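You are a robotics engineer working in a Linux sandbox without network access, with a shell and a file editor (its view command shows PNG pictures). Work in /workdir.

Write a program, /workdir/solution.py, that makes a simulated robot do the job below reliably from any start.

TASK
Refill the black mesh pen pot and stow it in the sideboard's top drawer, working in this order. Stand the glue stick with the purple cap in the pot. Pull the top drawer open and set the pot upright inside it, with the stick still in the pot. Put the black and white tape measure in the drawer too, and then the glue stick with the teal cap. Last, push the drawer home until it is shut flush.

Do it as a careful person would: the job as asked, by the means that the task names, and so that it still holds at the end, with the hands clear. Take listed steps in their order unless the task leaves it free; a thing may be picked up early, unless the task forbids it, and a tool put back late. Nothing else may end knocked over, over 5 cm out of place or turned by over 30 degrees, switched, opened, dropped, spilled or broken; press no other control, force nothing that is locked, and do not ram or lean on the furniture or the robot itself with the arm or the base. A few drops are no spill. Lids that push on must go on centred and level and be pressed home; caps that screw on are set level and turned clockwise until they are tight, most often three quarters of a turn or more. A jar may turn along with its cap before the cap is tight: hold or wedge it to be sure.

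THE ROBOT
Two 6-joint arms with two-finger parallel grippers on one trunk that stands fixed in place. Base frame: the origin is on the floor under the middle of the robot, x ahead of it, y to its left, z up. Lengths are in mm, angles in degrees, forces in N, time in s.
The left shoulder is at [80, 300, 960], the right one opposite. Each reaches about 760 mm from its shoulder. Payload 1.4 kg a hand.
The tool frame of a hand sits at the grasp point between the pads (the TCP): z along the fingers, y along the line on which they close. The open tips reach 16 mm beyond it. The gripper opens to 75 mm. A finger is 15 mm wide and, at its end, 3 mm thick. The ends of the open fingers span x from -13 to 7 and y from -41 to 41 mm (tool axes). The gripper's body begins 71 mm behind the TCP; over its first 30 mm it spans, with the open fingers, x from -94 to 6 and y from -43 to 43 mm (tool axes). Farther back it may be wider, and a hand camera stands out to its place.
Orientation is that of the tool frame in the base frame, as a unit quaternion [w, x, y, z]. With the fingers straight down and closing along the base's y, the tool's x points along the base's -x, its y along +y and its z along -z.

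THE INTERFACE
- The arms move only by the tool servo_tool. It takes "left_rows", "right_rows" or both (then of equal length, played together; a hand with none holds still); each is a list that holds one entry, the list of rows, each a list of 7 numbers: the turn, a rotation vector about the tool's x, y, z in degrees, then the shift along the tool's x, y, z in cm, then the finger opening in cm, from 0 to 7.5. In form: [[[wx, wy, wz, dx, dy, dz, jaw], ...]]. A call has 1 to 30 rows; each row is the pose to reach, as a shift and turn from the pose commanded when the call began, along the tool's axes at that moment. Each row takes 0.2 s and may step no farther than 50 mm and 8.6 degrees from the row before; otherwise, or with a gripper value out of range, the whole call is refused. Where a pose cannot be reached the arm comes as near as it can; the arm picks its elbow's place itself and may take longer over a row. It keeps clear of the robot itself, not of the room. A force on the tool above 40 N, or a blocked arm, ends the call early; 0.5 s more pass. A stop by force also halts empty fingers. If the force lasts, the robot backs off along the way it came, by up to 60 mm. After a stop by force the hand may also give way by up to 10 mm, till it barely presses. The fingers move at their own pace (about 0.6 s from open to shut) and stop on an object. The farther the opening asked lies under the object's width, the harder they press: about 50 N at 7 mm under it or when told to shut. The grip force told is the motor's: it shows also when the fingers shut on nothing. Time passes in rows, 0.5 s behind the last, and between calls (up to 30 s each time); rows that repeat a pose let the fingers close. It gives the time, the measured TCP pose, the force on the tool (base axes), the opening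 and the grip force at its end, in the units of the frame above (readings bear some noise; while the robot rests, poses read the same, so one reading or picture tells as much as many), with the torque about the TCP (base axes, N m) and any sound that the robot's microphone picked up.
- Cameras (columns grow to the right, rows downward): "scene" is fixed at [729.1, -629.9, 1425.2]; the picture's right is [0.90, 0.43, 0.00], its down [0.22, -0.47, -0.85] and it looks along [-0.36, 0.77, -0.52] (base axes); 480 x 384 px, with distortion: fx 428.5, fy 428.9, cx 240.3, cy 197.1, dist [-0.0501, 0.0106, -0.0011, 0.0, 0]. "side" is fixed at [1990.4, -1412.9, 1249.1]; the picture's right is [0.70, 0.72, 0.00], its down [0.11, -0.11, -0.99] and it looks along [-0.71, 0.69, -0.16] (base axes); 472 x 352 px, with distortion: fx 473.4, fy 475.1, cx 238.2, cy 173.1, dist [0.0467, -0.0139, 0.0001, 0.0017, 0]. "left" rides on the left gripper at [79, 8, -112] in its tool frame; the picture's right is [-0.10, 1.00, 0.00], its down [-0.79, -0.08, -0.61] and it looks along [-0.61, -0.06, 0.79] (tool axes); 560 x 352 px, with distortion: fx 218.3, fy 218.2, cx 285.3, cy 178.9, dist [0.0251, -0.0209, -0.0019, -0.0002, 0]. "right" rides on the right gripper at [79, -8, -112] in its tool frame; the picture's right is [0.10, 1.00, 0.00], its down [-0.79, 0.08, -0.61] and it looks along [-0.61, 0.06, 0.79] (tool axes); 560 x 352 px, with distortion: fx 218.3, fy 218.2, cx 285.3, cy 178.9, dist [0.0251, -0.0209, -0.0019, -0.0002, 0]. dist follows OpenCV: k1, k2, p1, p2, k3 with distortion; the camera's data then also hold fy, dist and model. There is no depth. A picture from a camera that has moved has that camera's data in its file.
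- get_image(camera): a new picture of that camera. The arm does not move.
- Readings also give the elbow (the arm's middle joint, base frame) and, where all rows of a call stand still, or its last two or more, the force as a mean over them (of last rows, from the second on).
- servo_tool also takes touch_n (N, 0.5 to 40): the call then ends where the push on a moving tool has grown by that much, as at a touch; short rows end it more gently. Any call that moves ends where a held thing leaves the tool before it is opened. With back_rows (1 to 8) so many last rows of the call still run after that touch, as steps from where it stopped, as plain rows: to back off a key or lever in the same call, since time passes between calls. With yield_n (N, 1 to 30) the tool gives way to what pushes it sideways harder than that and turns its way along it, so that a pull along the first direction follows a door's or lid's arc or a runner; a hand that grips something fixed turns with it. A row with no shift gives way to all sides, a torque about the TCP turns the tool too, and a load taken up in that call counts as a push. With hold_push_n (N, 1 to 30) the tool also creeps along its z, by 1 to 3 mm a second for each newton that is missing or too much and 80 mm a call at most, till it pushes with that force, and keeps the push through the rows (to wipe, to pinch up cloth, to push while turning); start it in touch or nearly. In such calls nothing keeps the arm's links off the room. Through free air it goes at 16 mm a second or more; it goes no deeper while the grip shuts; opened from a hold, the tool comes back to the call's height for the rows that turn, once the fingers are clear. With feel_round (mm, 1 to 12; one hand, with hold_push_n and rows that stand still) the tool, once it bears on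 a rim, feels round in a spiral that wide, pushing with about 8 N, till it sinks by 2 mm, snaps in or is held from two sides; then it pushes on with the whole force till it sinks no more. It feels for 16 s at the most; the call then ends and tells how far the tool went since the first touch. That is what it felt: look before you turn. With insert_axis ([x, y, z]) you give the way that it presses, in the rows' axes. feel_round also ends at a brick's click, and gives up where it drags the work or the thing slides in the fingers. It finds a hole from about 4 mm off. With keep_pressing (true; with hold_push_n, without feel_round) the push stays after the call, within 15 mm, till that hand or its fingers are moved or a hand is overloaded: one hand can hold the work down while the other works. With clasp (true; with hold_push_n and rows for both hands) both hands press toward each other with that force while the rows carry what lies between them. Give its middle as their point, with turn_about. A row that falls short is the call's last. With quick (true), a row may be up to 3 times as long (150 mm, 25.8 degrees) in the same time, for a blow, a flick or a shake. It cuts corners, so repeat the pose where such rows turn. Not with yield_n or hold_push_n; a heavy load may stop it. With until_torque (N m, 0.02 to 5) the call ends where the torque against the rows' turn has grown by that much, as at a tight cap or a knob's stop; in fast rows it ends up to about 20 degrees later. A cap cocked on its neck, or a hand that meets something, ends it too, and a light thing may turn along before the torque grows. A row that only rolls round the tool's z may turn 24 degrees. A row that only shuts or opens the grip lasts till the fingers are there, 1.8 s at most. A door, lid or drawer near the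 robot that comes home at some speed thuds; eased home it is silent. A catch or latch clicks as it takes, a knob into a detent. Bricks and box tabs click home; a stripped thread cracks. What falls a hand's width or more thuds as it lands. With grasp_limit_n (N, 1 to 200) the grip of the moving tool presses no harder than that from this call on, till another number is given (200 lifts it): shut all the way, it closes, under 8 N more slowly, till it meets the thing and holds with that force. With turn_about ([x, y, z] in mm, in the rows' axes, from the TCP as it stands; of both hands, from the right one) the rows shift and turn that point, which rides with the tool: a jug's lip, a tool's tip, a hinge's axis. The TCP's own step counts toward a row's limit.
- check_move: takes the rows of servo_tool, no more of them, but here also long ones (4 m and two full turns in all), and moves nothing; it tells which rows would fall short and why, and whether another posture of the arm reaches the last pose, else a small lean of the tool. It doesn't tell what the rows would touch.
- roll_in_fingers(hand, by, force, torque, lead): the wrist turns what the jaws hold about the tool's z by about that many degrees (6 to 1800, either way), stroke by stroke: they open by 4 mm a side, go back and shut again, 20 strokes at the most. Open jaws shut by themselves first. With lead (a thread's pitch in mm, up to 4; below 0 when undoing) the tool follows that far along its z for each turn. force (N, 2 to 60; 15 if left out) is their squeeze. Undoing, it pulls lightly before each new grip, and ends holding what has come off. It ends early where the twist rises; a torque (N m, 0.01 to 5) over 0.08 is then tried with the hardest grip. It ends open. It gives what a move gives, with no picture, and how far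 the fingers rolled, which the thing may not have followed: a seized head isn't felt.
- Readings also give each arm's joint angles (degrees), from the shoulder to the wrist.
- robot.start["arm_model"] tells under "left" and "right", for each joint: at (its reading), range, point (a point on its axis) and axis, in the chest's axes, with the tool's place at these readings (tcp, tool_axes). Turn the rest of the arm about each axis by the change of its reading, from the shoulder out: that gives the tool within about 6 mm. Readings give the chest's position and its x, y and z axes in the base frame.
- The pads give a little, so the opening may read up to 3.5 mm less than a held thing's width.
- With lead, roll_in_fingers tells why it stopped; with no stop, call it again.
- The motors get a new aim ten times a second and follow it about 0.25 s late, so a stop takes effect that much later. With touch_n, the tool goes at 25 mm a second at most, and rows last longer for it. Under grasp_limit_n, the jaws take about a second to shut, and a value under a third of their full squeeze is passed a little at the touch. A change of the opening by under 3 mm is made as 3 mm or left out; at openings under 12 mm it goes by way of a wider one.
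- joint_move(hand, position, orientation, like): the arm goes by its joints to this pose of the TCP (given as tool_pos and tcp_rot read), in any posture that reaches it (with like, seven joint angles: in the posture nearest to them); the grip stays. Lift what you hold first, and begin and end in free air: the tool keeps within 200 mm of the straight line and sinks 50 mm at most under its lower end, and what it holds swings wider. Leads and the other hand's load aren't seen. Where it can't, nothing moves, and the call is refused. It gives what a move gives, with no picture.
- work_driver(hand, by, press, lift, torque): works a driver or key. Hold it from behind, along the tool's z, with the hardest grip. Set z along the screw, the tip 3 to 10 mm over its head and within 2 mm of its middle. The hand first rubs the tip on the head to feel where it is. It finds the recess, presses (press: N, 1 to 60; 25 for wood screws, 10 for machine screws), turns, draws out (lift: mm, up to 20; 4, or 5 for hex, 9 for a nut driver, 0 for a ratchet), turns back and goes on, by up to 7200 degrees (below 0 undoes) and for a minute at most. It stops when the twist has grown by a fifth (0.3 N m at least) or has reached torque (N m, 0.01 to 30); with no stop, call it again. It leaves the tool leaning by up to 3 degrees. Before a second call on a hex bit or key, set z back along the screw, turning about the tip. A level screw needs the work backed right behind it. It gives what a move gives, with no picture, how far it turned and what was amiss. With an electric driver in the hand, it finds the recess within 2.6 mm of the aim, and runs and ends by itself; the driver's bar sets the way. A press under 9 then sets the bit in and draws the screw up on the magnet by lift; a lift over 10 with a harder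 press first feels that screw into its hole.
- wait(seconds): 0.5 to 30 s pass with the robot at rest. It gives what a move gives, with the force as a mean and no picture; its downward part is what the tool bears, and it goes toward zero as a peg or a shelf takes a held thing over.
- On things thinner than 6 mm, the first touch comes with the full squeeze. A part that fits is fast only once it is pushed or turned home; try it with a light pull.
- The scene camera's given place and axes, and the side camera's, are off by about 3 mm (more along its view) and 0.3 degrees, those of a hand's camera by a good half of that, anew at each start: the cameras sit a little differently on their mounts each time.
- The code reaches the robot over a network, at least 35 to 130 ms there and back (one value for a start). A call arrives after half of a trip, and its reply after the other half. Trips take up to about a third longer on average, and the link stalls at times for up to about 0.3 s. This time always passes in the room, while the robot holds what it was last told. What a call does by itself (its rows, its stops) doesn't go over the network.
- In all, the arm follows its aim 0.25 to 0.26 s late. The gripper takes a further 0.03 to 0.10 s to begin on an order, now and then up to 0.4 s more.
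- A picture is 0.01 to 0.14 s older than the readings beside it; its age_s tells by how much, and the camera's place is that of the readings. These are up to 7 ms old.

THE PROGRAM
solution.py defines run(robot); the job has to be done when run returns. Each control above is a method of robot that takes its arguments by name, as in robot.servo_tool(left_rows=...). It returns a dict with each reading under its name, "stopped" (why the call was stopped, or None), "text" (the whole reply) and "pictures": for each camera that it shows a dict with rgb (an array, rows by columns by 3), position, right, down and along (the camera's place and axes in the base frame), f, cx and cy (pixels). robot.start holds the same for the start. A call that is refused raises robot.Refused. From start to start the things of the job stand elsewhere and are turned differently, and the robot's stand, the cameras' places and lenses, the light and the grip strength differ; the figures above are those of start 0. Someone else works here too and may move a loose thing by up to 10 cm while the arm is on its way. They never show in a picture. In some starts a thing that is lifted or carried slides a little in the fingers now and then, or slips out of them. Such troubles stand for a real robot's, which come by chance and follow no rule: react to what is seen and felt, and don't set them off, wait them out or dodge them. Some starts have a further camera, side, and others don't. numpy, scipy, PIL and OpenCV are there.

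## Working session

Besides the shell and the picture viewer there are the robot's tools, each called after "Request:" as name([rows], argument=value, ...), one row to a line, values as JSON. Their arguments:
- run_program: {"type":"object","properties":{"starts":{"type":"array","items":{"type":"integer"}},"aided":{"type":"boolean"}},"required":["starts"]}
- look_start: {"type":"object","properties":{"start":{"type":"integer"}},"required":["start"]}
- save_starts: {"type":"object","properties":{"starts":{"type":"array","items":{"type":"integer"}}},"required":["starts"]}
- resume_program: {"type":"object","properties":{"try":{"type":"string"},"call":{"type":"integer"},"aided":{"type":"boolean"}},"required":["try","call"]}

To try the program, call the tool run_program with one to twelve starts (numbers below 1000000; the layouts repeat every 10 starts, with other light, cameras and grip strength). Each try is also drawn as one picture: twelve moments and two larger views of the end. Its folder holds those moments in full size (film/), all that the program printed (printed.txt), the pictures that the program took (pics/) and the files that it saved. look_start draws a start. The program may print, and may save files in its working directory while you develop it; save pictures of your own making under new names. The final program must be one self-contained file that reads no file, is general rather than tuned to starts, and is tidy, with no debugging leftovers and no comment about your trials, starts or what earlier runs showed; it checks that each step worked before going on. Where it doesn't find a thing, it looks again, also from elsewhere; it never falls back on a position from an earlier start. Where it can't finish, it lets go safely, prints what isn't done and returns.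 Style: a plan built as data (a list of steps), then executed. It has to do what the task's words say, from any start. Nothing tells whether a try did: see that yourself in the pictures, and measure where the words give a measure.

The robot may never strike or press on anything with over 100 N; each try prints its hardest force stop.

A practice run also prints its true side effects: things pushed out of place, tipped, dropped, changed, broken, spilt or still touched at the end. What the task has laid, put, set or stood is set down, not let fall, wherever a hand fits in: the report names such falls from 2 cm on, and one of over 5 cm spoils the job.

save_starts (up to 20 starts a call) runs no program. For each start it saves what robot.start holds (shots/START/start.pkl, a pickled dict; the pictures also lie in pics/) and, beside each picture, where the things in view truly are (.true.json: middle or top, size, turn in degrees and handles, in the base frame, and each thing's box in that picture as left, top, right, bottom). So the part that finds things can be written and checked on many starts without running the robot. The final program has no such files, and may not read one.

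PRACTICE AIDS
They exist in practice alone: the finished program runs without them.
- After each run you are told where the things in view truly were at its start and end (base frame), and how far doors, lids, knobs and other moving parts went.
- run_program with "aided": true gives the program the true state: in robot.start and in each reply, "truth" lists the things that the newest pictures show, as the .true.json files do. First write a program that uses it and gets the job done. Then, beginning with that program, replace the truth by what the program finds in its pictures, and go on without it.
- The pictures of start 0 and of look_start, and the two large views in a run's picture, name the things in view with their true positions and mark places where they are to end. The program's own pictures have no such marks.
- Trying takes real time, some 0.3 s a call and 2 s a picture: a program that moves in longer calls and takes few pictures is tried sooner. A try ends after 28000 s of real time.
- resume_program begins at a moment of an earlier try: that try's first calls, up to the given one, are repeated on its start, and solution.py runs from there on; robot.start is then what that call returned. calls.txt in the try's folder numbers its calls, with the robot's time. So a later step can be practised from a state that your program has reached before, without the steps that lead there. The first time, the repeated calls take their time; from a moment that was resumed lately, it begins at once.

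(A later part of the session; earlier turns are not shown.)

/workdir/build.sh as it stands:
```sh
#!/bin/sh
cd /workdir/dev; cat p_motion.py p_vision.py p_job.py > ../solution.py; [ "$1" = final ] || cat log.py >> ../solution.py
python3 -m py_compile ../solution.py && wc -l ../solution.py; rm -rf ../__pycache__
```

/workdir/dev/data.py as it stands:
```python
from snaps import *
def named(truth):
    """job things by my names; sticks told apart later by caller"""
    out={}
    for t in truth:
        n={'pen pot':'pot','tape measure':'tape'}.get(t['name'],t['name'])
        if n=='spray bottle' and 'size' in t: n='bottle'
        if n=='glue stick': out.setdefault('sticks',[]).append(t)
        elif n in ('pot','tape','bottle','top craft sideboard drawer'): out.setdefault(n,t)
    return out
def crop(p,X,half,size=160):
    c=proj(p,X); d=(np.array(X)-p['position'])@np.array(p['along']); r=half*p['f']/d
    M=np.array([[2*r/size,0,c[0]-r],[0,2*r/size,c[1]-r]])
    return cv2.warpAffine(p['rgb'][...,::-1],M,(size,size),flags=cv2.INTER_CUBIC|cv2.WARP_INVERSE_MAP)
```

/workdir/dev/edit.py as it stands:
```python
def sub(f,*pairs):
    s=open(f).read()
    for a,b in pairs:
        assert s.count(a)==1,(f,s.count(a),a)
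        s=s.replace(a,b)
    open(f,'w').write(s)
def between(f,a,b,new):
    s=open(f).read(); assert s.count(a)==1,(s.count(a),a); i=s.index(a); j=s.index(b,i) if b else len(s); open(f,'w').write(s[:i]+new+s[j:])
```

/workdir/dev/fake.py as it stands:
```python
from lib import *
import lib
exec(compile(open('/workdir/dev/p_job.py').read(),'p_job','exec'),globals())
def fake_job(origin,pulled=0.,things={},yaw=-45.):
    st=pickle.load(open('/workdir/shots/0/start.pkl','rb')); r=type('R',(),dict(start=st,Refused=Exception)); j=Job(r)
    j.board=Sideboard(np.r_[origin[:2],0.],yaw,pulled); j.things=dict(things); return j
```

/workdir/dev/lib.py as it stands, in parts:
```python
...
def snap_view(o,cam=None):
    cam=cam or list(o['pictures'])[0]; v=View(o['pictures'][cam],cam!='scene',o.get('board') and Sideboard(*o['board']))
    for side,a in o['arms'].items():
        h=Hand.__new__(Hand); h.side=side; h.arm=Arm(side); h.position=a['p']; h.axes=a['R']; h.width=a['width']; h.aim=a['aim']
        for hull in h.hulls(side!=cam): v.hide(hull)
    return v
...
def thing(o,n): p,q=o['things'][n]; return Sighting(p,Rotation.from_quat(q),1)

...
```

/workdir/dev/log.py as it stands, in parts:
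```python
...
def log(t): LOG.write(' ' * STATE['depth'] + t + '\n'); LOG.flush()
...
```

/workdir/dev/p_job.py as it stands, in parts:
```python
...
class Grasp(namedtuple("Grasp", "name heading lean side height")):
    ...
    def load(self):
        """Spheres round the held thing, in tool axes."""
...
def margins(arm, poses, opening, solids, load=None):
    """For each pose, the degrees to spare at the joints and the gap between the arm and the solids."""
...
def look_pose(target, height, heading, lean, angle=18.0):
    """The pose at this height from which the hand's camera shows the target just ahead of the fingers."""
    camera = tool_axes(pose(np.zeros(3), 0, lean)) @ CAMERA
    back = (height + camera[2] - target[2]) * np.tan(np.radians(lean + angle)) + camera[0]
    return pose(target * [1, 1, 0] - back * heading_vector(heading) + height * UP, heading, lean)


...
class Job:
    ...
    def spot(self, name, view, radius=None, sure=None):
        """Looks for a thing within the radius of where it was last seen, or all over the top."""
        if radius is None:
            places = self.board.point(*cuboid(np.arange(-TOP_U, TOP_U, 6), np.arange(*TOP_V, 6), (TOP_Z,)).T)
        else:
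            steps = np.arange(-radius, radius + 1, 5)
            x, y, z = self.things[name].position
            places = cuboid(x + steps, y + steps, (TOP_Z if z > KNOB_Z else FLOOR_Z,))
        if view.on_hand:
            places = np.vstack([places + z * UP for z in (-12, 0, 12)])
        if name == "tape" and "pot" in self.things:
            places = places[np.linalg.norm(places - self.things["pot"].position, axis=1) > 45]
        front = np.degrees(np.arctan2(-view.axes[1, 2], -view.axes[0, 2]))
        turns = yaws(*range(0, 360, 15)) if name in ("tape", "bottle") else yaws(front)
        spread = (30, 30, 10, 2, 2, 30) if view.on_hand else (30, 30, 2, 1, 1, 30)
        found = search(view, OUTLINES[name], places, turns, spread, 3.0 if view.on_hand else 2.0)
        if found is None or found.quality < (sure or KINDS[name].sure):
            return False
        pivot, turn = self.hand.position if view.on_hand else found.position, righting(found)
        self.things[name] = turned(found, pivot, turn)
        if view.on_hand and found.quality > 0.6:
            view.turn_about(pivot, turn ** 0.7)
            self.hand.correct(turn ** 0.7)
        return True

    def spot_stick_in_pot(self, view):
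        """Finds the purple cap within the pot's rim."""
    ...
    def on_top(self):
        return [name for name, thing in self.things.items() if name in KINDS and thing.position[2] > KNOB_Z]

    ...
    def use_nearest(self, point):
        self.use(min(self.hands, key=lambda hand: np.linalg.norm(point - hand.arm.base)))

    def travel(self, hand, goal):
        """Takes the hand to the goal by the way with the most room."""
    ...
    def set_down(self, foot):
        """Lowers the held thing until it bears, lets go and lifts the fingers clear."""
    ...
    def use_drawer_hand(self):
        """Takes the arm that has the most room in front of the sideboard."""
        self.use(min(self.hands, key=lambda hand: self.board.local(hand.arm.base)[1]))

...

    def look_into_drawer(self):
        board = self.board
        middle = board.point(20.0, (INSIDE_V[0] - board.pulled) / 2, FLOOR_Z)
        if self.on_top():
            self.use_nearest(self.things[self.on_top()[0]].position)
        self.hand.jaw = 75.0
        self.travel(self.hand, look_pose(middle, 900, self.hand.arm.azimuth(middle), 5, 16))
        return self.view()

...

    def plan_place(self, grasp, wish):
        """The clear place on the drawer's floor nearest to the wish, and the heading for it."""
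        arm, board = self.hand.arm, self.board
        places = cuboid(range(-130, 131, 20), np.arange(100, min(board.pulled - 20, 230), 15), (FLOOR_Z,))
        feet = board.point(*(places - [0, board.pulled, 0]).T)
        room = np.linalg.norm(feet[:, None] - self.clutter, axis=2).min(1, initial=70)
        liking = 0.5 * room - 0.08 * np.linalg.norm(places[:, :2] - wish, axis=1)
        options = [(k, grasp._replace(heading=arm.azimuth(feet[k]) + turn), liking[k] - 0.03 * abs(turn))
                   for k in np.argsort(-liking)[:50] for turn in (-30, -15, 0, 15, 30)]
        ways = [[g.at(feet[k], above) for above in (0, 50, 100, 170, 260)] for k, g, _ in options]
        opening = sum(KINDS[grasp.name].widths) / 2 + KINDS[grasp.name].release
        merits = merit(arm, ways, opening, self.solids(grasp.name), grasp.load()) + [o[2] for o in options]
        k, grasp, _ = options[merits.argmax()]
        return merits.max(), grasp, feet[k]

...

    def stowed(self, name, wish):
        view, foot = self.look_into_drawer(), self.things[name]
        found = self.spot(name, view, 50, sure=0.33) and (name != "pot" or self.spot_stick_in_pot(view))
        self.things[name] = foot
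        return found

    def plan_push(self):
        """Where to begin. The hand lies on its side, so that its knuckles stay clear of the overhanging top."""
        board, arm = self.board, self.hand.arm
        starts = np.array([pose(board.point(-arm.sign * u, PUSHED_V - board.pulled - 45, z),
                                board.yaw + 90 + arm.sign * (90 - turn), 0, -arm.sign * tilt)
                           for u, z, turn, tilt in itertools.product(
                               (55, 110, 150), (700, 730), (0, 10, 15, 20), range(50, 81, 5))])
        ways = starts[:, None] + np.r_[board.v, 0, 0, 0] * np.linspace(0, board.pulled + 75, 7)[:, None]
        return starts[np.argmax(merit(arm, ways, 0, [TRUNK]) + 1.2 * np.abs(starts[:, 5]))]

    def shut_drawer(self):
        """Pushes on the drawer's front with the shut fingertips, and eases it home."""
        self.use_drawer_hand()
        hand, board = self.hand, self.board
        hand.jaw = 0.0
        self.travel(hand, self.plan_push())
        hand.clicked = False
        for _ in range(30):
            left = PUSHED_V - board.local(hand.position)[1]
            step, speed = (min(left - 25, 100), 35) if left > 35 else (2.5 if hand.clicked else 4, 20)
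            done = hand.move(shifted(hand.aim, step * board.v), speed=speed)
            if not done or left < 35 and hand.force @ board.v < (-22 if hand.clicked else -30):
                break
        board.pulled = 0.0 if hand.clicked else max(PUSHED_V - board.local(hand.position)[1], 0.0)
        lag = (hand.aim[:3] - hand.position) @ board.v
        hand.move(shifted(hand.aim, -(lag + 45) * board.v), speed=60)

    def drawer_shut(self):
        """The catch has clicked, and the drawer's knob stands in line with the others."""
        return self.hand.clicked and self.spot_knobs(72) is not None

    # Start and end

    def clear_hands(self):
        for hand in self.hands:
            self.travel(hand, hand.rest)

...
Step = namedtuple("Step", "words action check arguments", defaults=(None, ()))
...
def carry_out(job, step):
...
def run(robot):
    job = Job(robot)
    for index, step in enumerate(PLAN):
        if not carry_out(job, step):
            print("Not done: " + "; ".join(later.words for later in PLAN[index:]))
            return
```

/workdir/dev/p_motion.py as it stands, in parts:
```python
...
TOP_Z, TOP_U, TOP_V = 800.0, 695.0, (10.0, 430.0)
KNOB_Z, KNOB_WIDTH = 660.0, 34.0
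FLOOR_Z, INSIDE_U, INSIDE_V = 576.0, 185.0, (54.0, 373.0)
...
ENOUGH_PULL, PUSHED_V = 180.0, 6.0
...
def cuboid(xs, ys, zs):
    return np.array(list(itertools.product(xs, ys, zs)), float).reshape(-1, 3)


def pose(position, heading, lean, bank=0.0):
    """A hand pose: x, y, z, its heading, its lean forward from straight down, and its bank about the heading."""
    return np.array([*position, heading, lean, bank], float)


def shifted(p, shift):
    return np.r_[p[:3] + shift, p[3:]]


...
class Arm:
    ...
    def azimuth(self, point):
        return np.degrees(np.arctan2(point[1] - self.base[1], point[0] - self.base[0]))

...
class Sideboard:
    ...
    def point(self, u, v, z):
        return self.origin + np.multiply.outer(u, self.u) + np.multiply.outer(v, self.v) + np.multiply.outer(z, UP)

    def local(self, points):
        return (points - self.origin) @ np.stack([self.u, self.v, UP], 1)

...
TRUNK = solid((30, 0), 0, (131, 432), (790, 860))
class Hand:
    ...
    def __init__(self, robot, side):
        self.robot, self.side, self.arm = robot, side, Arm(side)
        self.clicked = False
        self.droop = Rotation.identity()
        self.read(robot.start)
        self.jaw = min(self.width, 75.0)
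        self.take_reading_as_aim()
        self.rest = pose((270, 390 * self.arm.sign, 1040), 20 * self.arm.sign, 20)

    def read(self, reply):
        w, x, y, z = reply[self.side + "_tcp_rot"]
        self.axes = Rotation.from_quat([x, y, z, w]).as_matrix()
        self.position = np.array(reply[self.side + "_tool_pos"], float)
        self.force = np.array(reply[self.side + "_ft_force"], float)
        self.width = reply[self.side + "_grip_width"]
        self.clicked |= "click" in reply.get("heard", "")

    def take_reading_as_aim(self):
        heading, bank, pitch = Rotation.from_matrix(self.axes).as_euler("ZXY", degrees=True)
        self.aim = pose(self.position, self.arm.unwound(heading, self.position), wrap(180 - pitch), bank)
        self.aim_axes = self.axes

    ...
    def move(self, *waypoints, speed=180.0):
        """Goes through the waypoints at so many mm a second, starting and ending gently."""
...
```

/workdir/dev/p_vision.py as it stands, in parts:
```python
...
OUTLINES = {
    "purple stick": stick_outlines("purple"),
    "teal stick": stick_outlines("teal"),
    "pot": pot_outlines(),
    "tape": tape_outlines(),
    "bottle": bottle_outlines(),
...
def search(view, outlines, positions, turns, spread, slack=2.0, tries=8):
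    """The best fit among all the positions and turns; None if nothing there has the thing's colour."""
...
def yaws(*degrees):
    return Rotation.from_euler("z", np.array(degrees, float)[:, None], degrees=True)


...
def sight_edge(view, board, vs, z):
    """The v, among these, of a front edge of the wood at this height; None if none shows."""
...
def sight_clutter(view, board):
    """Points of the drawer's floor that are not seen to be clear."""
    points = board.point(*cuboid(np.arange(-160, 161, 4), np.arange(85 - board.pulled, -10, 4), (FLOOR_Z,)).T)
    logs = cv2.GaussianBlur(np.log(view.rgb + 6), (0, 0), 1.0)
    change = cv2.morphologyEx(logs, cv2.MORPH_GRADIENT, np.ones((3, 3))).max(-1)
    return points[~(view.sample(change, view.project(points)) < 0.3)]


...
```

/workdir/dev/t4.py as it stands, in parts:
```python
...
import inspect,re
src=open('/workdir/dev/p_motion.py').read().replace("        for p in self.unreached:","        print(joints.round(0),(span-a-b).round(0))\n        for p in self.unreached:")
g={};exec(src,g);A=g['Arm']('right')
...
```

View /workdir/view/a.png

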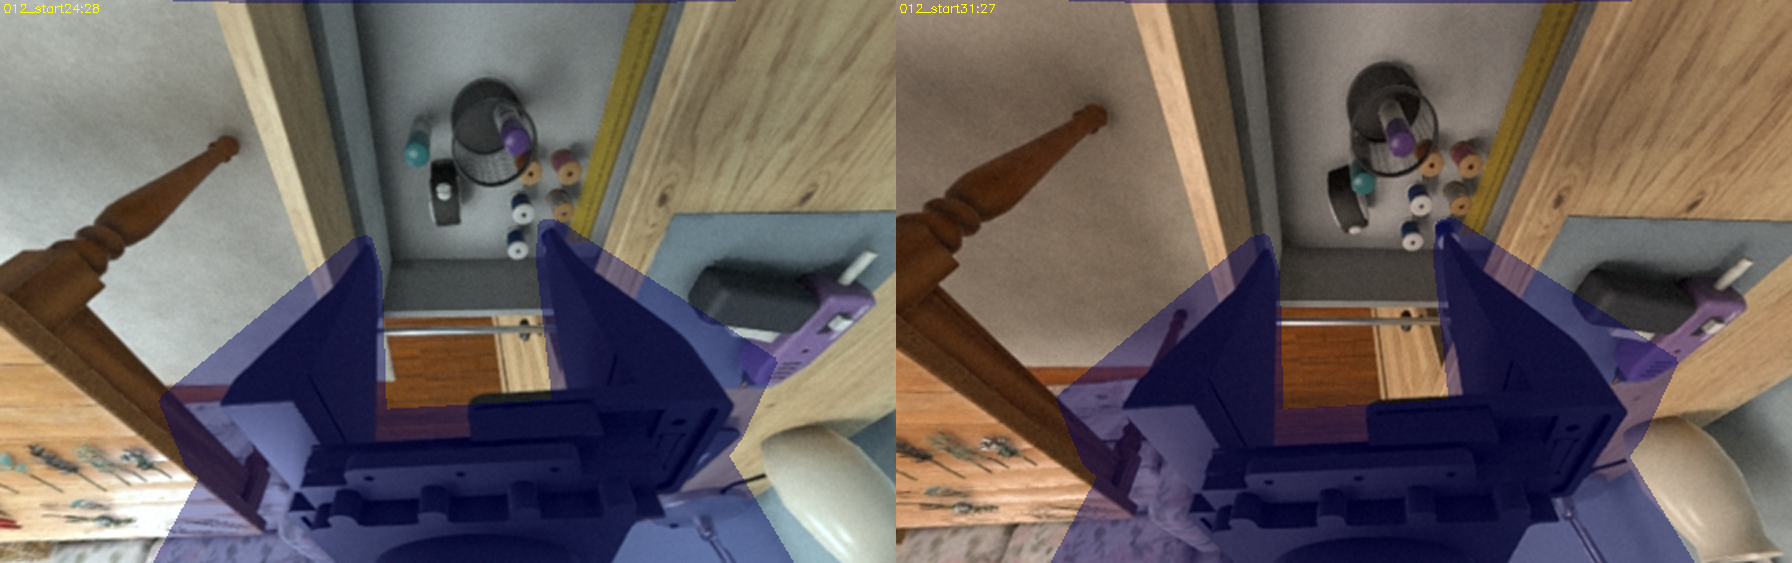

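```bash
cd /workdir/dev && cat > troubles.py <<'E'
import re,sys,glob,numpy as np
for f in sorted(sum((glob.glob(f'/workdir/runs/{r}*/log.txt') for r in sys.argv[1:]),[])):
    t=open(f,errors='replace').read(); out=[]
    step=''
    for l in t.split('\n'):
        if l.startswith('=== ') and '->' not in l: step=l[4:40]
        if '< look_over' in l and 'False' in l: out.append(f'[{step}] look_over False')
        if '< close_in' in l and 'False' in l: out.append(f'[{step}] close_in False')
        if 'TROUBLE' in l: out.append(f'[{step}] '+l.strip())
        if 'RESYNC' in l: out.append(f'[{step}] resync '+l.strip()[:12]+(' STOP '+l[l.index('stopped'):][:70] if 'stopped' in l else ''))
        if 'thud' in l: out.append(f'[{step}] thud')
        if '-> False' in l: out.append(l[:40])
    print(f.split('/')[-2],'; '.join(out))
E
python3 troubles.py 009 010 011 012 | cut -c1-700
cat > t5.py <<'E'
from fake import *
for o in ((565,70),(529,105),(494,140),(565,140)):
  for pulled in (255,):
    j=fake_job(np.array(o,float),pulled); j.hand=j.hands[1]; b=j.board; arm=j.hand.arm
    print(o)
    for u in (-110,-55,0,55,110,150):
      row=[]
      for turn,tilt in ((0,70),(10,70),(20,70),(0,80),(10,80),(20,80),(-10,70)):
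        ps=np.array([pose(b.point(u,v,735.),b.yaw+90-(90-turn),0,tilt) for v in (PUSHED_V-pulled-45,PUSHED_V-pulled+10,PUSHED_V+45)])
        sp,gap=margins(arm,ps,0,[TRUNK]); row.append('%3.0f/%3.0f/%3.0f g%3.0f'%(*sp,gap.min()))
      print('%4d'%u,' | '.join(row))
E
python3 t5.py
```

```text
009_start1 [open_drawer ()] resync l #39 t60 ai; [open_drawer ()] !! TROUBLE the left arm was stopped on its way; [open_drawer ()] resync l #40 t60 ai; [open_drawer ()] !! TROUBLE the left arm was stopped on its way; [open_drawer ()] resync l #41 t62 ai; [open_drawer ()] !! TROUBLE the left arm was stopped on its way; [open_drawer ()] resync l #42 t62 ai; [open_drawer ()] !! TROUBLE the left arm was stopped on its way
009_start2 
009_start3 === drawer_open -> False board ([548.4 7; [open_drawer ()] resync r #82 t122 a; [open_drawer ()] !! TROUBLE the right arm was stopped on its way; [open_drawer ()] resync r #105 t148 ; [open_drawer ()] !! TROUBLE the right arm was stopped on its way; [open_drawer ()] resync r #128 t174 ; [open_drawer ()] !! TROUBLE the right arm was stopped on its way
009_start4 
009_start5 [shut_drawer ()] resync r #168 t276  STOP stopped in row 3 (right hand): the force on the tool changed by as muc; === drawer_shut -> False board ([519.9 9; [shut_drawer ()] resync r #174 t292  STOP stopped in row 24 (right hand): the force on the tool changed by as mu; === drawer_shut -> False board ([519.9 9; [shut_drawer ()] resync r #180 t308  STOP stopped in row 28 (right hand): the force on the tool changed by as mu; === drawer_shut -> False board ([519.9 9; [shut_drawer ()] resync r #186 t323  STOP stopped in row 26 (right hand): the force on the tool changed by as mu; === drawer_shut -> False board ([519.9 9
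010_start1 [shut_drawer ()] resync r #164 t280  STOP stopped in row 5 (right hand): the force on the tool passed its limit ; === drawer_shut -> False board ([530.0 1; [shut_drawer ()] resync r #182 t312  STOP stopped in row 3 (right hand): the force on the tool passed its limit ; === drawer_shut -> False board ([530.0 1; [shut_drawer ()] resync r #199 t342  STOP stopped in row 5 (right hand): the force on the tool passed its limit 
010_start2 [shut_drawer ()] resync r #160 t261  STOP stopped in row 5 (right hand): the force on the tool passed its limit ; === drawer_shut -> False board ([497.4 1; [shut_drawer ()] resync r #175 t286  STOP stopped in row 4 (right hand): the force on the tool passed its limit ; === drawer_shut -> False board ([497.4 1; [shut_drawer ()] resync r #190 t311  STOP stopped in row 3 (right hand): the force on the tool passed its limit ; === drawer_shut -> False board ([497.4 1; [shut_drawer ()] resync r #205 t336  STOP stopped in row 5 (right hand): the force on the tool passed its limit ; === drawer_shut -> False board ([497.4 1
010_start3 
010_start4 
010_start5 [shut_drawer ()] resync r #164 t259  STOP stopped in row 8 (right hand): the force on the tool passed its limit ; [drawer_shut ()] resync r #166 t263 ; [drawer_shut ()] !! TROUBLE the right arm was stopped on its way; [shut_drawer ()] resync r #169 t271  STOP stopped in row 4 (right hand): the force on the tool passed its limit ; [drawer_shut ()] resync r #171 t275 ; [drawer_shut ()] !! TROUBLE the right arm was stopped on its way; [shut_drawer ()] resync r #174 t284  STOP stopped in row 5 (right hand): the force on the tool passed its limit ; === drawer_shut -> False board ([511.1 9; [shut_drawer ()] resync r #190 t313  STOP stopped in row 5 (right hand): the force on the tool pa
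011_start2 
011_start5 
011_start6 
011_start7 [shut_drawer ()] resync r #166 t273  STOP stopped in row 14 (right hand): the arm was blocked (forearm on the ro; [shut_drawer ()] !! TROUBLE the right arm was stopped on its way; [shut_drawer ()] resync r #181 t309 ; === drawer_shut -> False board ([559.5 1; [shut_drawer ()] resync r #186 t326 ; === drawer_shut -> False board ([559.5 1
011_start8 
011_start9 === drawer_open -> False board ([563.4 5; [open_drawer ()] resync r #80 t120 a STOP stopped in row 10 (right hand): the force on the tool passed its limit; [stow (tape,(-40,185))] resync l #119 t185 ; [stow (tape,(-40,185))] !! TROUBLE the left arm was stopped on its way; [stow (tape,(-40,185))] resync l #120 t186 ; [stow (tape,(-40,185))] !! TROUBLE the left arm was stopped on its way; [stow (tape,(-40,185))] resync l #121 t188 ; [stow (tape,(-40,185))] !! TROUBLE the left arm was stopped on its way; [stow (tape,(-40,185))] resync l #122 t189 ; [stow (tape,(-40,185))] !! TROUBLE the left arm was stopped on its way
012_start24 === stowed -> False board ([567.6 69.0 0; [stow (teal stick,(-55,115))] !! TROUBLE cannot find the teal stick; [stow (teal stick,(-55,115))] !! TROUBLE cannot find the teal stick; [stow (teal stick,(-55,115))] !! TROUBLE cannot find the teal stick
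012_start31 === stowed -> False board ([531.0 103.6 ; [stow (teal stick,(-55,115))] !! TROUBLE cannot find the teal stick; [stow (teal stick,(-55,115))] !! TROUBLE cannot find the teal stick; [stow (teal stick,(-55,115))] !! TROUBLE cannot find the teal stick
012_start36 [shut_drawer ()] resync r #193 t307 ; [drawer_shut ()] resync r #195 t315 ; [drawer_shut ()] !! TROUBLE the right arm was stopped on its way; [shut_drawer ()] resync r #212 t346  STOP stopped in row 5 (right hand): the force on the tool passed its limit ; === drawer_shut -> False board ([488.0 1; [shut_drawer ()] resync r #230 t380  STOP stopped in row 5 (right hand): the force on the tool passed its limit ; === drawer_shut -> False board ([488.0 1; [shut_drawer ()] resync r #247 t407  STOP stopped in row 4 (right hand): the force on the tool passed its limit ; === drawer_shut -> False board ([488.0 1
012_start47 [shut_drawer ()] resync r #176 t294  STOP stopped in row 2 (right hand): the force on the tool passed its limit 
012_start9 
(565, 70)
-110 -41/-23/ 29 g-68 | -33/-16/ 34 g-46 | -20/ -7/ 33 g-19 | -55/-39/ 29 g-37 | -49/-33/ 30 g-38 | -39/-25/ 27 g-27 | -44/-25/ 25 g-77
 -55 -32/-17/ 31 g-37 | -20/ -8/ 35 g-11 |  -4/  4/ 28 g 19 | -48/-34/ 30 g-38 | -39/-26/ 29 g-20 | -26/-16/ 24 g  8 | -40/-23/ 27 g-58
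   0 -18/ -8/ 33 g  0 |  -3/  3/ 31 g 29 |  16/ 18/ 15 g 56 | -37/-26/ 29 g -9 | -25/-17/ 26 g 17 |  -9/ -5/ 12 g 49 | -30/-16/ 29 g-24
  55  -2/  4/ 31 g 41 |  15/ 17/ 18 g 73 |  25/ 30/-18 g 94 | -23/-15/ 26 g 29 |  -9/ -5/ 15 g 58 |  11/  9/-20 g 93 | -15/ -6/ 31 g 15
 110  14/ 16/ 16 g 84 |  28/ 31/-18 g109 |  22/ 26/-42 g114 |  -8/ -4/ 12 g 70 |   7/  8/-20 g101 |  13/ 19/-44 g105 |  -0/  5/ 28 g 56
 150  25/ 25/-15 g111 |  26/ 31/-37 g115 |  20/ 23/-63 g119 |   2/  5/-18 g101 |  19/ 18/-39 g106 |  11/ 16/-64 g110 |  10/ 13/ 15 g 86
(529, 105)
-110 -42/-23/ 27 g-77 | -38/-20/ 32 g-72 | -30/-13/ 34 g-49 | -56/-39/ 28 g-62 | -53/-36/ 30 g-40 | -46/-30/ 28 g-39 | -39/-22/ 23 g-80
 -55 -41/-23/ 29 g-66 | -32/-16/ 34 g-44 | -19/ -6/ 33 g-17 | -55/-39/ 29 g-37 | -48/-33/ 30 g-39 | -38/-25/ 27 g-24 | -44/-25/ 25 g-77
   0 -32/-17/ 31 g-35 | -19/ -7/ 35 g -8 |  -2/  5/ 27 g 23 | -48/-34/ 30 g-37 | -38/-26/ 29 g-17 | -25/-16/ 24 g 11 | -40/-23/ 27 g-56
  55 -17/ -7/ 33 g  3 |  -2/  4/ 31 g 32 |  18/ 19/ 14 g 59 | -36/-25/ 29 g -7 | -24/-16/ 25 g 20 |  -8/ -4/ 11 g 52 | -29/-15/ 29 g-22
 110  -1/  5/ 31 g 44 |  17/ 18/ 17 g 76 |  24/ 29/-19 g 97 | -22/-15/ 25 g 33 |  -8/ -4/ 14 g 62 |  13/ 11/-21 g 97 | -14/ -5/ 31 g 18
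 150  11/ 14/ 20 g 75 |  29/ 28/-13 g108 |  22/ 26/-37 g112 | -11/ -6/ 17 g 62 |   4/  5/-15 g 93 |  14/ 20/-39 g104 |  -3/  3/ 31 g 48
(494, 140)
-110 -35/-19/ 25 g-79 | -37/-19/ 30 g-77 | -33/-15/ 34 g-73 | -51/-36/ 27 g-77 | -52/-35/ 29 g-70 | -48/-32/ 28 g-46 | -27/-14/ 21 g-84
 -55 -42/-24/ 27 g-77 | -38/-20/ 32 g-69 | -29/-13/ 34 g-46 | -56/-39/ 28 g-59 | -53/-36/ 30 g-37 | -46/-30/ 28 g-39 | -40/-22/ 23 g-79
   0 -40/-22/ 30 g-63 | -31/-15/ 34 g-41 | -18/ -5/ 33 g-13 | -55/-38/ 29 g-37 | -47/-33/ 30 g-39 | -37/-24/ 27 g-21 | -44/-25/ 25 g-77
  55 -30/-16/ 32 g-31 | -17/ -6/ 35 g -4 |  -0/  6/ 26 g 26 | -47/-33/ 30 g-36 | -36/-25/ 28 g-14 | -23/-15/ 24 g 15 | -39/-22/ 27 g-53
 110 -15/ -6/ 34 g  7 |   0/  6/ 30 g 37 |  20/ 21/ 12 g 62 | -34/-24/ 29 g -3 | -22/-15/ 25 g 24 |  -6/ -2/  9 g 56 | -27/-15/ 29 g-18
 150  -4/  2/ 32 g 37 |  14/ 15/ 20 g 68 |  25/ 30/-15 g 90 | -24/-16/ 26 g 26 | -11/ -6/ 17 g 54 |   9/  8/-18 g 89 | -17/ -7/ 31 g 11
(565, 140)
-110 -25/ -9/ 22 g-56 | -22/ -6/ 14 g-36 | -14/ -0/-14 g-12 | -41/-25/ 19 g-37 | -38/-23/ 11 g-35 | -32/-18/-16 g-17 | -23/ -8/ 23 g-71
 -55 -24/ -9/ 21 g-28 | -17/ -3/ 10 g -6 |  -7/  5/-19 g 20 | -40/-25/ 19 g-31 | -34/-20/  7 g-12 | -26/-13/-22 g 13 | -27/-11/ 25 g-46
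   0 -18/ -5/ 16 g  3 |  -8/  3/ -5 g 28 |   5/ 13/-29 g 56 | -35/-21/ 14 g -4 | -27/-15/-13 g 20 | -16/ -6/-32 g 48 | -24/ -9/ 24 g-18
  55  -8/  2/  3 g 39 |   4/ 12/-23 g 67 |  19/ 24/-44 g 94 | -26/-15/ -2 g 30 | -16/ -7/-26 g 56 |  -4/  3/-46 g 86 | -16/ -4/ 17 g 16
 110   4/ 11/-23 g 78 |  18/ 22/-41 g100 |  29/ 33/-64 g105 | -15/ -6/-25 g 68 |  -4/  2/-43 g 92 |  11/ 14/-65 g 97 |  -6/  3/ -1 g 53
 150  13/ 19/-37 g102 |  28/ 31/-56 g107 |  26/ 30/-80 g111 |  -7/  0/-39 g 94 |   5/ 10/-58 g 99 |  19/ 24/-81 g103 |   2/ 10/-22 g 82
```

```bash
cd /workdir/dev && cat > jumps.py <<'E'
import sys,glob,pickle,numpy as np
for d in sorted(sum((glob.glob(f'/workdir/runs/{r}*') for r in sys.argv[1:]),[])):
    last={};out=[];rel={}
    for f in sorted(glob.glob(d+'/snap_*')):
        o=pickle.load(open(f,'rb')); n=int(f.split('snap_')[1][:3])
        for t in o.get('truth',[]):
            if t['name'] not in ('glue stick','pen pot','tape measure','sponge','spray bottle'): continue
            k=t.get('id') or t.get('thing') or t['name']; c=np.array(t['centre'],float)
            if t['name']=='glue stick': k=str(t.get('colour') or t.get('id') or t.get('look') or '')+'stick'
            z=t.get('foot_top_z',[800])[0]
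            if abs(z-800)<2:
                ks=last.setdefault(k,[])
                if ks and min(np.linalg.norm(c-p) for p in ks)>4 and (len(ks)>=2 or 'stick' not in k): out.append(f'{n}:{k} moved {min(np.linalg.norm(c-p) for p in ks):.0f}')
                if not ks or min(np.linalg.norm(c-p) for p in ks)>4: ks.append(c)
            if t.get('tilt',0)>5: out.append(f'{n}:{k} tilt {t["tilt"]} z{z:.0f}')
    print(d.split('/')[-1],'; '.join(out))
print(o['truth'][0])
E
python3 jumps.py 009 010 011 012 | cut -c1-400
```

```text
009_start1 
009_start2 
009_start3 
009_start4 
009_start5 
010_start1 
010_start2 4:pen pot moved 30
010_start3 
010_start4 
010_start5 9:pen pot moved 4
011_start2 
011_start5 
011_start6 
011_start7 
011_start8 
011_start9 
012_start24 
012_start31 
012_start36 
012_start47 
012_start9 
{'name': 'glue stick', 'centre': [712.0, 139.0, 628.0], 'size': [25.0, 24.0, 97.0], 'yaw': -114.0, 'tilt': 0, 'foot_top_z': [579.0, 676.0]}
```

```bash
cd /workdir/dev && cat > ed.py <<'E'
from edit import *
sub('p_motion.py',
("""        self.clicked = False
        self.droop""","""        self.clicked = self.was_stopped = False
        self.droop"""),
("""                self.take_reading_as_aim()
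                return False
        return True
""","""                self.take_reading_as_aim()
                self.was_stopped = True
                return False
        if self.was_stopped:
            # The reading at the stop may have been taken under load, so it is taken anew.
            self.take_reading_as_aim()
            self.was_stopped = False
        return True
"""))
between('p_job.py','    def look_into_drawer','    def plan_place','''    def drawer_views(self):
        """Views down into the open drawer, by the hand that is to fill it."""
        board = self.board
        if self.on_top():
            self.use_nearest(self.things[self.on_top()[0]].position)
        self.hand.jaw = 75.0
        for u, turn, height in ((20.0, 0, 900), (-40.0, 25, 880), (60.0, -25, 920)):
            middle = board.point(u, (INSIDE_V[0] - board.pulled) / 2, FLOOR_Z)
            self.travel(self.hand, look_pose(middle, height, self.hand.arm.azimuth(middle) + turn, 5, 16))
            yield self.view()

    def drawer_open(self):
        """Measures the opening as the arm that is to fill the drawer sees it."""
        board = self.board
        for view in self.drawer_views():
            top = sight_edge(view, board, TOP_V[0] + np.arange(-45.0, 46.0, 2), 778)
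            if top is None:
                continue
            offset = top - TOP_V[0]
            front = sight_edge(view, board, FRONT_V + offset - board.pulled + np.arange(-30.0, 41.0, 2), 777)
            if front is not None:
                board.origin, board.pulled = board.point(0.0, offset, 0.0), FRONT_V + offset - front
                self.clutter = sight_clutter(view, board)
                return board.pulled > ENOUGH_PULL
        return False

''')
between('p_job.py','    def stowed','    def drawer_shut','''    def stowed(self, name, wish):
        foot = self.things[name]
        for view in self.drawer_views():
            if self.spot(name, view, 50, sure=0.36) and (name != "pot" or self.spot_stick_in_pot(view)):
                self.things[name] = foot
                return True
        return False

    def plan_push(self):
        """The first pose of the push, and its change for each mm.

        The hand lies on its side, so that its knuckles stay clear of the overhanging top,
        and swivels on its fingertips as the arm stretches.
        """
        board, arm = self.board, self.hand.arm

        def at(u, v, turn, tilt):
            heading = board.yaw + 90 + arm.sign * (90 - turn)
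            return pose(board.point(-arm.sign * u, PUSHED_V + v, 730.0), heading, 0, -arm.sign * tilt)

        options = cuboid((0, 55, 110, 150), (0, 10, 20, 25), (-10, 0, 10))
        ways = np.array([np.linspace(at(u, -board.pulled - 45, first, tilt), at(u, 45, last, tilt), 7)
                         for tilt in (60, 70, 80) for u, first, last in options])
        spare, gap = (values.min(1) for values in margins(arm, ways, 0, [TRUNK]))
        swivel = np.abs(ways[:, -1, 3] - ways[:, 0, 3])
        way = ways[np.argmax(np.minimum(spare, 16) + np.minimum(gap, 40) + 0.4 * np.abs(ways[:, 0, 5]) - 0.05 * swivel)]
        return way[0], (way[-1] - way[0]) / (board.pulled + 90)

    def shut_drawer(self):
        """Pushes on the drawer's front with the shut fingertips, and eases it home."""
        self.use_drawer_hand()
        hand, board = self.hand, self.board
        start, onward = self.plan_push()
        hand.jaw = 0.0
        self.travel(hand, start)
        hand.clicked &= board.pulled == 0
        steps_after_click = 5 if board.pulled else 25
        while steps_after_click:
            left = PUSHED_V - board.local(hand.position)[1]
            step, speed = (min(left - 25, 100), 35) if left > 35 else (2.5 if hand.clicked else 4, 20)
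            steps_after_click -= hand.clicked
            done = hand.move(hand.aim + step * onward, speed=speed)
            if not done or left < -45 or left < 35 and hand.force @ board.v < (-22 if hand.clicked else -27):
                break
        board.pulled = 0.0 if hand.clicked else max(PUSHED_V - board.local(hand.position)[1], 0.0)
        lag = (hand.aim[:3] - hand.position) @ board.v
        hand.move(shifted(hand.aim, -(lag + 45) * board.v), speed=60)

''')
sub('p_job.py',
("""        found = search(view, OUTLINES[name], places, turns, spread, 3.0 if view.on_hand else 2.0)
""","""        # A stick's white body does not show against the drawer's grey floor.
        outlines = OUTLINES[name][:1] if name.endswith("stick") and places[0, 2] < KNOB_Z else OUTLINES[name]
        found = search(view, outlines, places, turns, spread, 3.0 if view.on_hand else 2.0)
"""),
("""    def clear_hands(self):""","""    def let_go(self):
        \"\"\"Sets what is held back down where it was taken, and takes the hands clear.\"\"\"
        if self.grasp:
            foot = self.things[self.grasp.name].position
            self.travel(self.hand, self.grasp.at(foot, 110))
            self.set_down(foot)
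        self.clear_hands()

    def clear_hands(self):"""),
("""            print("Not done: " +""","""            carry_out(job, Step("let go", Job.let_go))
            print("Not done: " +"""))
sub('p_motion.py',("KNOB_Z, KNOB_WIDTH = 660.0, 34.0","FRONT_V, KNOB_Z, KNOB_WIDTH = 22.0, 660.0, 34.0"))
E
python3 ed.py && cat > t5.py <<'E'
from fake import *
for o in ((565,70),(529,105),(494,140),(565,140),(560,150)):
  for pulled in (265,230,0):
    j=fake_job(np.array(o,float),pulled); j.hand=j.hands[1]; b=j.board; arm=j.hand.arm
    s,d=j.plan_push(); w=s+np.linspace(0,pulled+90,7)[:,None]*d
    print(o,pulled,b.local(s[:3]),s[3:],w[-1,3:],*margins(arm,w,0,[TRUNK]))
E
python3 t5.py; cat > t6.py <<'E'
from lib import *
for run,n in (('012_start24',28),('012_start31',27),('012_start9',28),('012_start36',28),('012_start47',26),('011_start2',27),('011_start5',28)):
  for k in range(n-3,n+3):
    try:o=load(run,k)
    except IndexError: continue
    if 'teal stick' not in o['things'] or 'left' not in o['pictures']: continue
    t=thing(o,'teal stick')
    if t.position[2]>700: continue
    v=snap_view(o); st=np.arange(-50,51,5); P=t.position+cuboid(st,st,(-12,0,12))
    print(run,k,search(v,OUTLINES['teal stick'][:1],P,yaws(0),(30,30,10,2,2,30),3.)[::2],t.position)
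E
python3 t6.py
```

```text
(565, 70) 265 [  55. -304.  730.] [-20.   0.  80.] [-35.   0.  80.] [12.4 13.4 13.1 17.9 25.5 30.6 12.9] [ 99.1 131.4 153.2 167.9 166.3 146.8 113.5]
(565, 70) 230 [ 110. -269.  730.] [-25.   0.  80.] [-55.   0.  80.] [15.8 16.1 14.9 17.9 23.6 31.3 22.9] [147.4 155.7 165.6 172.7 166.1 149.9 124.8]
(565, 70) 0 [ -0. -39. 730.] [-35.   0.  80.] [-35.   0.  80.] [20.5 23.7 27.  30.5 30.3 27.6 24.4] [154.5 152.2 147.  141.2 134.5 126.9 117.9]
(529, 105) 265 [ 150. -304.  730.] [-25.   0.  80.] [-45.   0.  80.] [12.8 15.4 13.9 17.9 24.8 30.5 15.4] [122.1 143.6 159.  172.9 167.9 149.8 118.9]
(529, 105) 230 [ 150. -269.  730.] [-25.   0.  80.] [-45.   0.  80.] [16.5 16.2 16.5 20.6 27.  29.6 15.4] [140.9 154.5 166.7 174.1 164.7 147.3 118.9]
(529, 105) 0 [ 55. -39. 730.] [-35.   0.  80.] [-35.   0.  80.] [20.8 24.  27.3 30.9 30.1 27.5 24.2] [155.8 152.8 147.6 141.8 135.1 127.5 118.4]
(494, 140) 265 [ 110. -304.  730.] [-25.   0.  70.] [-35.   0.  70.] [20.5 17.1 20.5 26.8 35.  40.3 28.6] [ 57.3  95.6 130.5 156.5 170.7 164.  133.5]
(494, 140) 230 [ 150. -269.  730.] [-20.   0.  80.] [-35.   0.  80.] [16.5 13.  14.8 19.8 26.9 30.1 15.2] [118.6 145.  158.5 169.9 163.2 144.8 115.1]
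(494, 140) 0 [ 55. -39. 730.] [-35.   0.  80.] [-35.   0.  80.] [16.4 19.6 23.  26.5 30.2 30.  27.2] [140.8 141.6 141.6 137.  130.8 123.8 115.6]
(565, 140) 265 [  55. -304.  730.] [-25.   0.  70.] [-55.   0.  70.] [18.2 16.2 19.7 26.2 34.4 31.3 15.3] [ 88.  116.1 138.5 153.5 162.5 144.9 103.4]
(565, 140) 230 [  55. -269.  730.] [-25.   0.  70.] [-55.   0.  70.] [20.6 20.2 23.6 29.5 34.2 31.3 15.3] [112.1 134.2 150.9 158.6 162.2 141.9 103.4]
(565, 140) 0 [ -0. -39. 730.] [-45.   0.  80.] [-55.   0.  80.] [22.7 25.7 29.  28.6 27.7 24.7 19.6] [130.7 127.4 120.6 113.  104.3  94.1  81.6]
(560, 150) 265 [  55. -304.  730.] [-25.   0.  70.] [-55.   0.  70.] [15.2 14.6 18.8 25.7 33.9 30.9 14. ] [ 83.1 111.  134.5 150.1 159.7 142.3  99.2]
(560, 150) 230 [  55. -269.  730.] [-25.   0.  70.] [-55.   0.  70.] [18.3 18.9 22.9 29.1 33.7 30.9 14. ] [107.2 130.  146.8 155.1 159.3 139.2  99.2]
(560, 150) 0 [ -0. -39. 730.] [-45.   0.  80.] [-55.   0.  80.] [23.  26.1 28.8 28.4 27.3 24.2 17.6] [127.1 124.1 117.1 109.2 100.1  89.5  76.3]
012_start24 28 (array([468.6, -41.9, 562.9]), np.float64(0.7839705698734379)) [451.8 -34.5 576. ]
012_start24 30 (array([501.3, -19.6, 578.4]), np.float64(0.9878740727901458)) [451.8 -34.5 576. ]
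012_start31 27 (array([483.2,  24. , 565.3]), np.float64(0.6616711962352915)) [485.3  16.1 576. ]
012_start31 29 (array([507.2,   1.6, 566.6]), np.float64(0.796413239825068)) [485.3  16.1 576. ]
012_start9 30 (array([450.9, -15.8, 565.2]), np.float64(0.7489141203170468)) [443.5 -17.9 576. ]
012_start36 29 (array([371.4,  70.1, 562.6]), np.float64(0.7969411359223113)) [377.6  73.9 576. ]
012_start47 26 (array([429.8,  57.9, 564.5]), np.float64(0.8190149123803319)) [421.5  60.9 576. ]
011_start2 28 (array([372.1,  71.3, 575.7]), np.float64(0.8442544911540565)) [393.1  57.3 576. ]
011_start5 28 (array([402.7,  30. , 563.9]), np.float64(0.733548111655629)) [389.3  46.5 576. ]
```

```bash
cd /workdir && ./build.sh
```

```text
1256 ../solution.py
```

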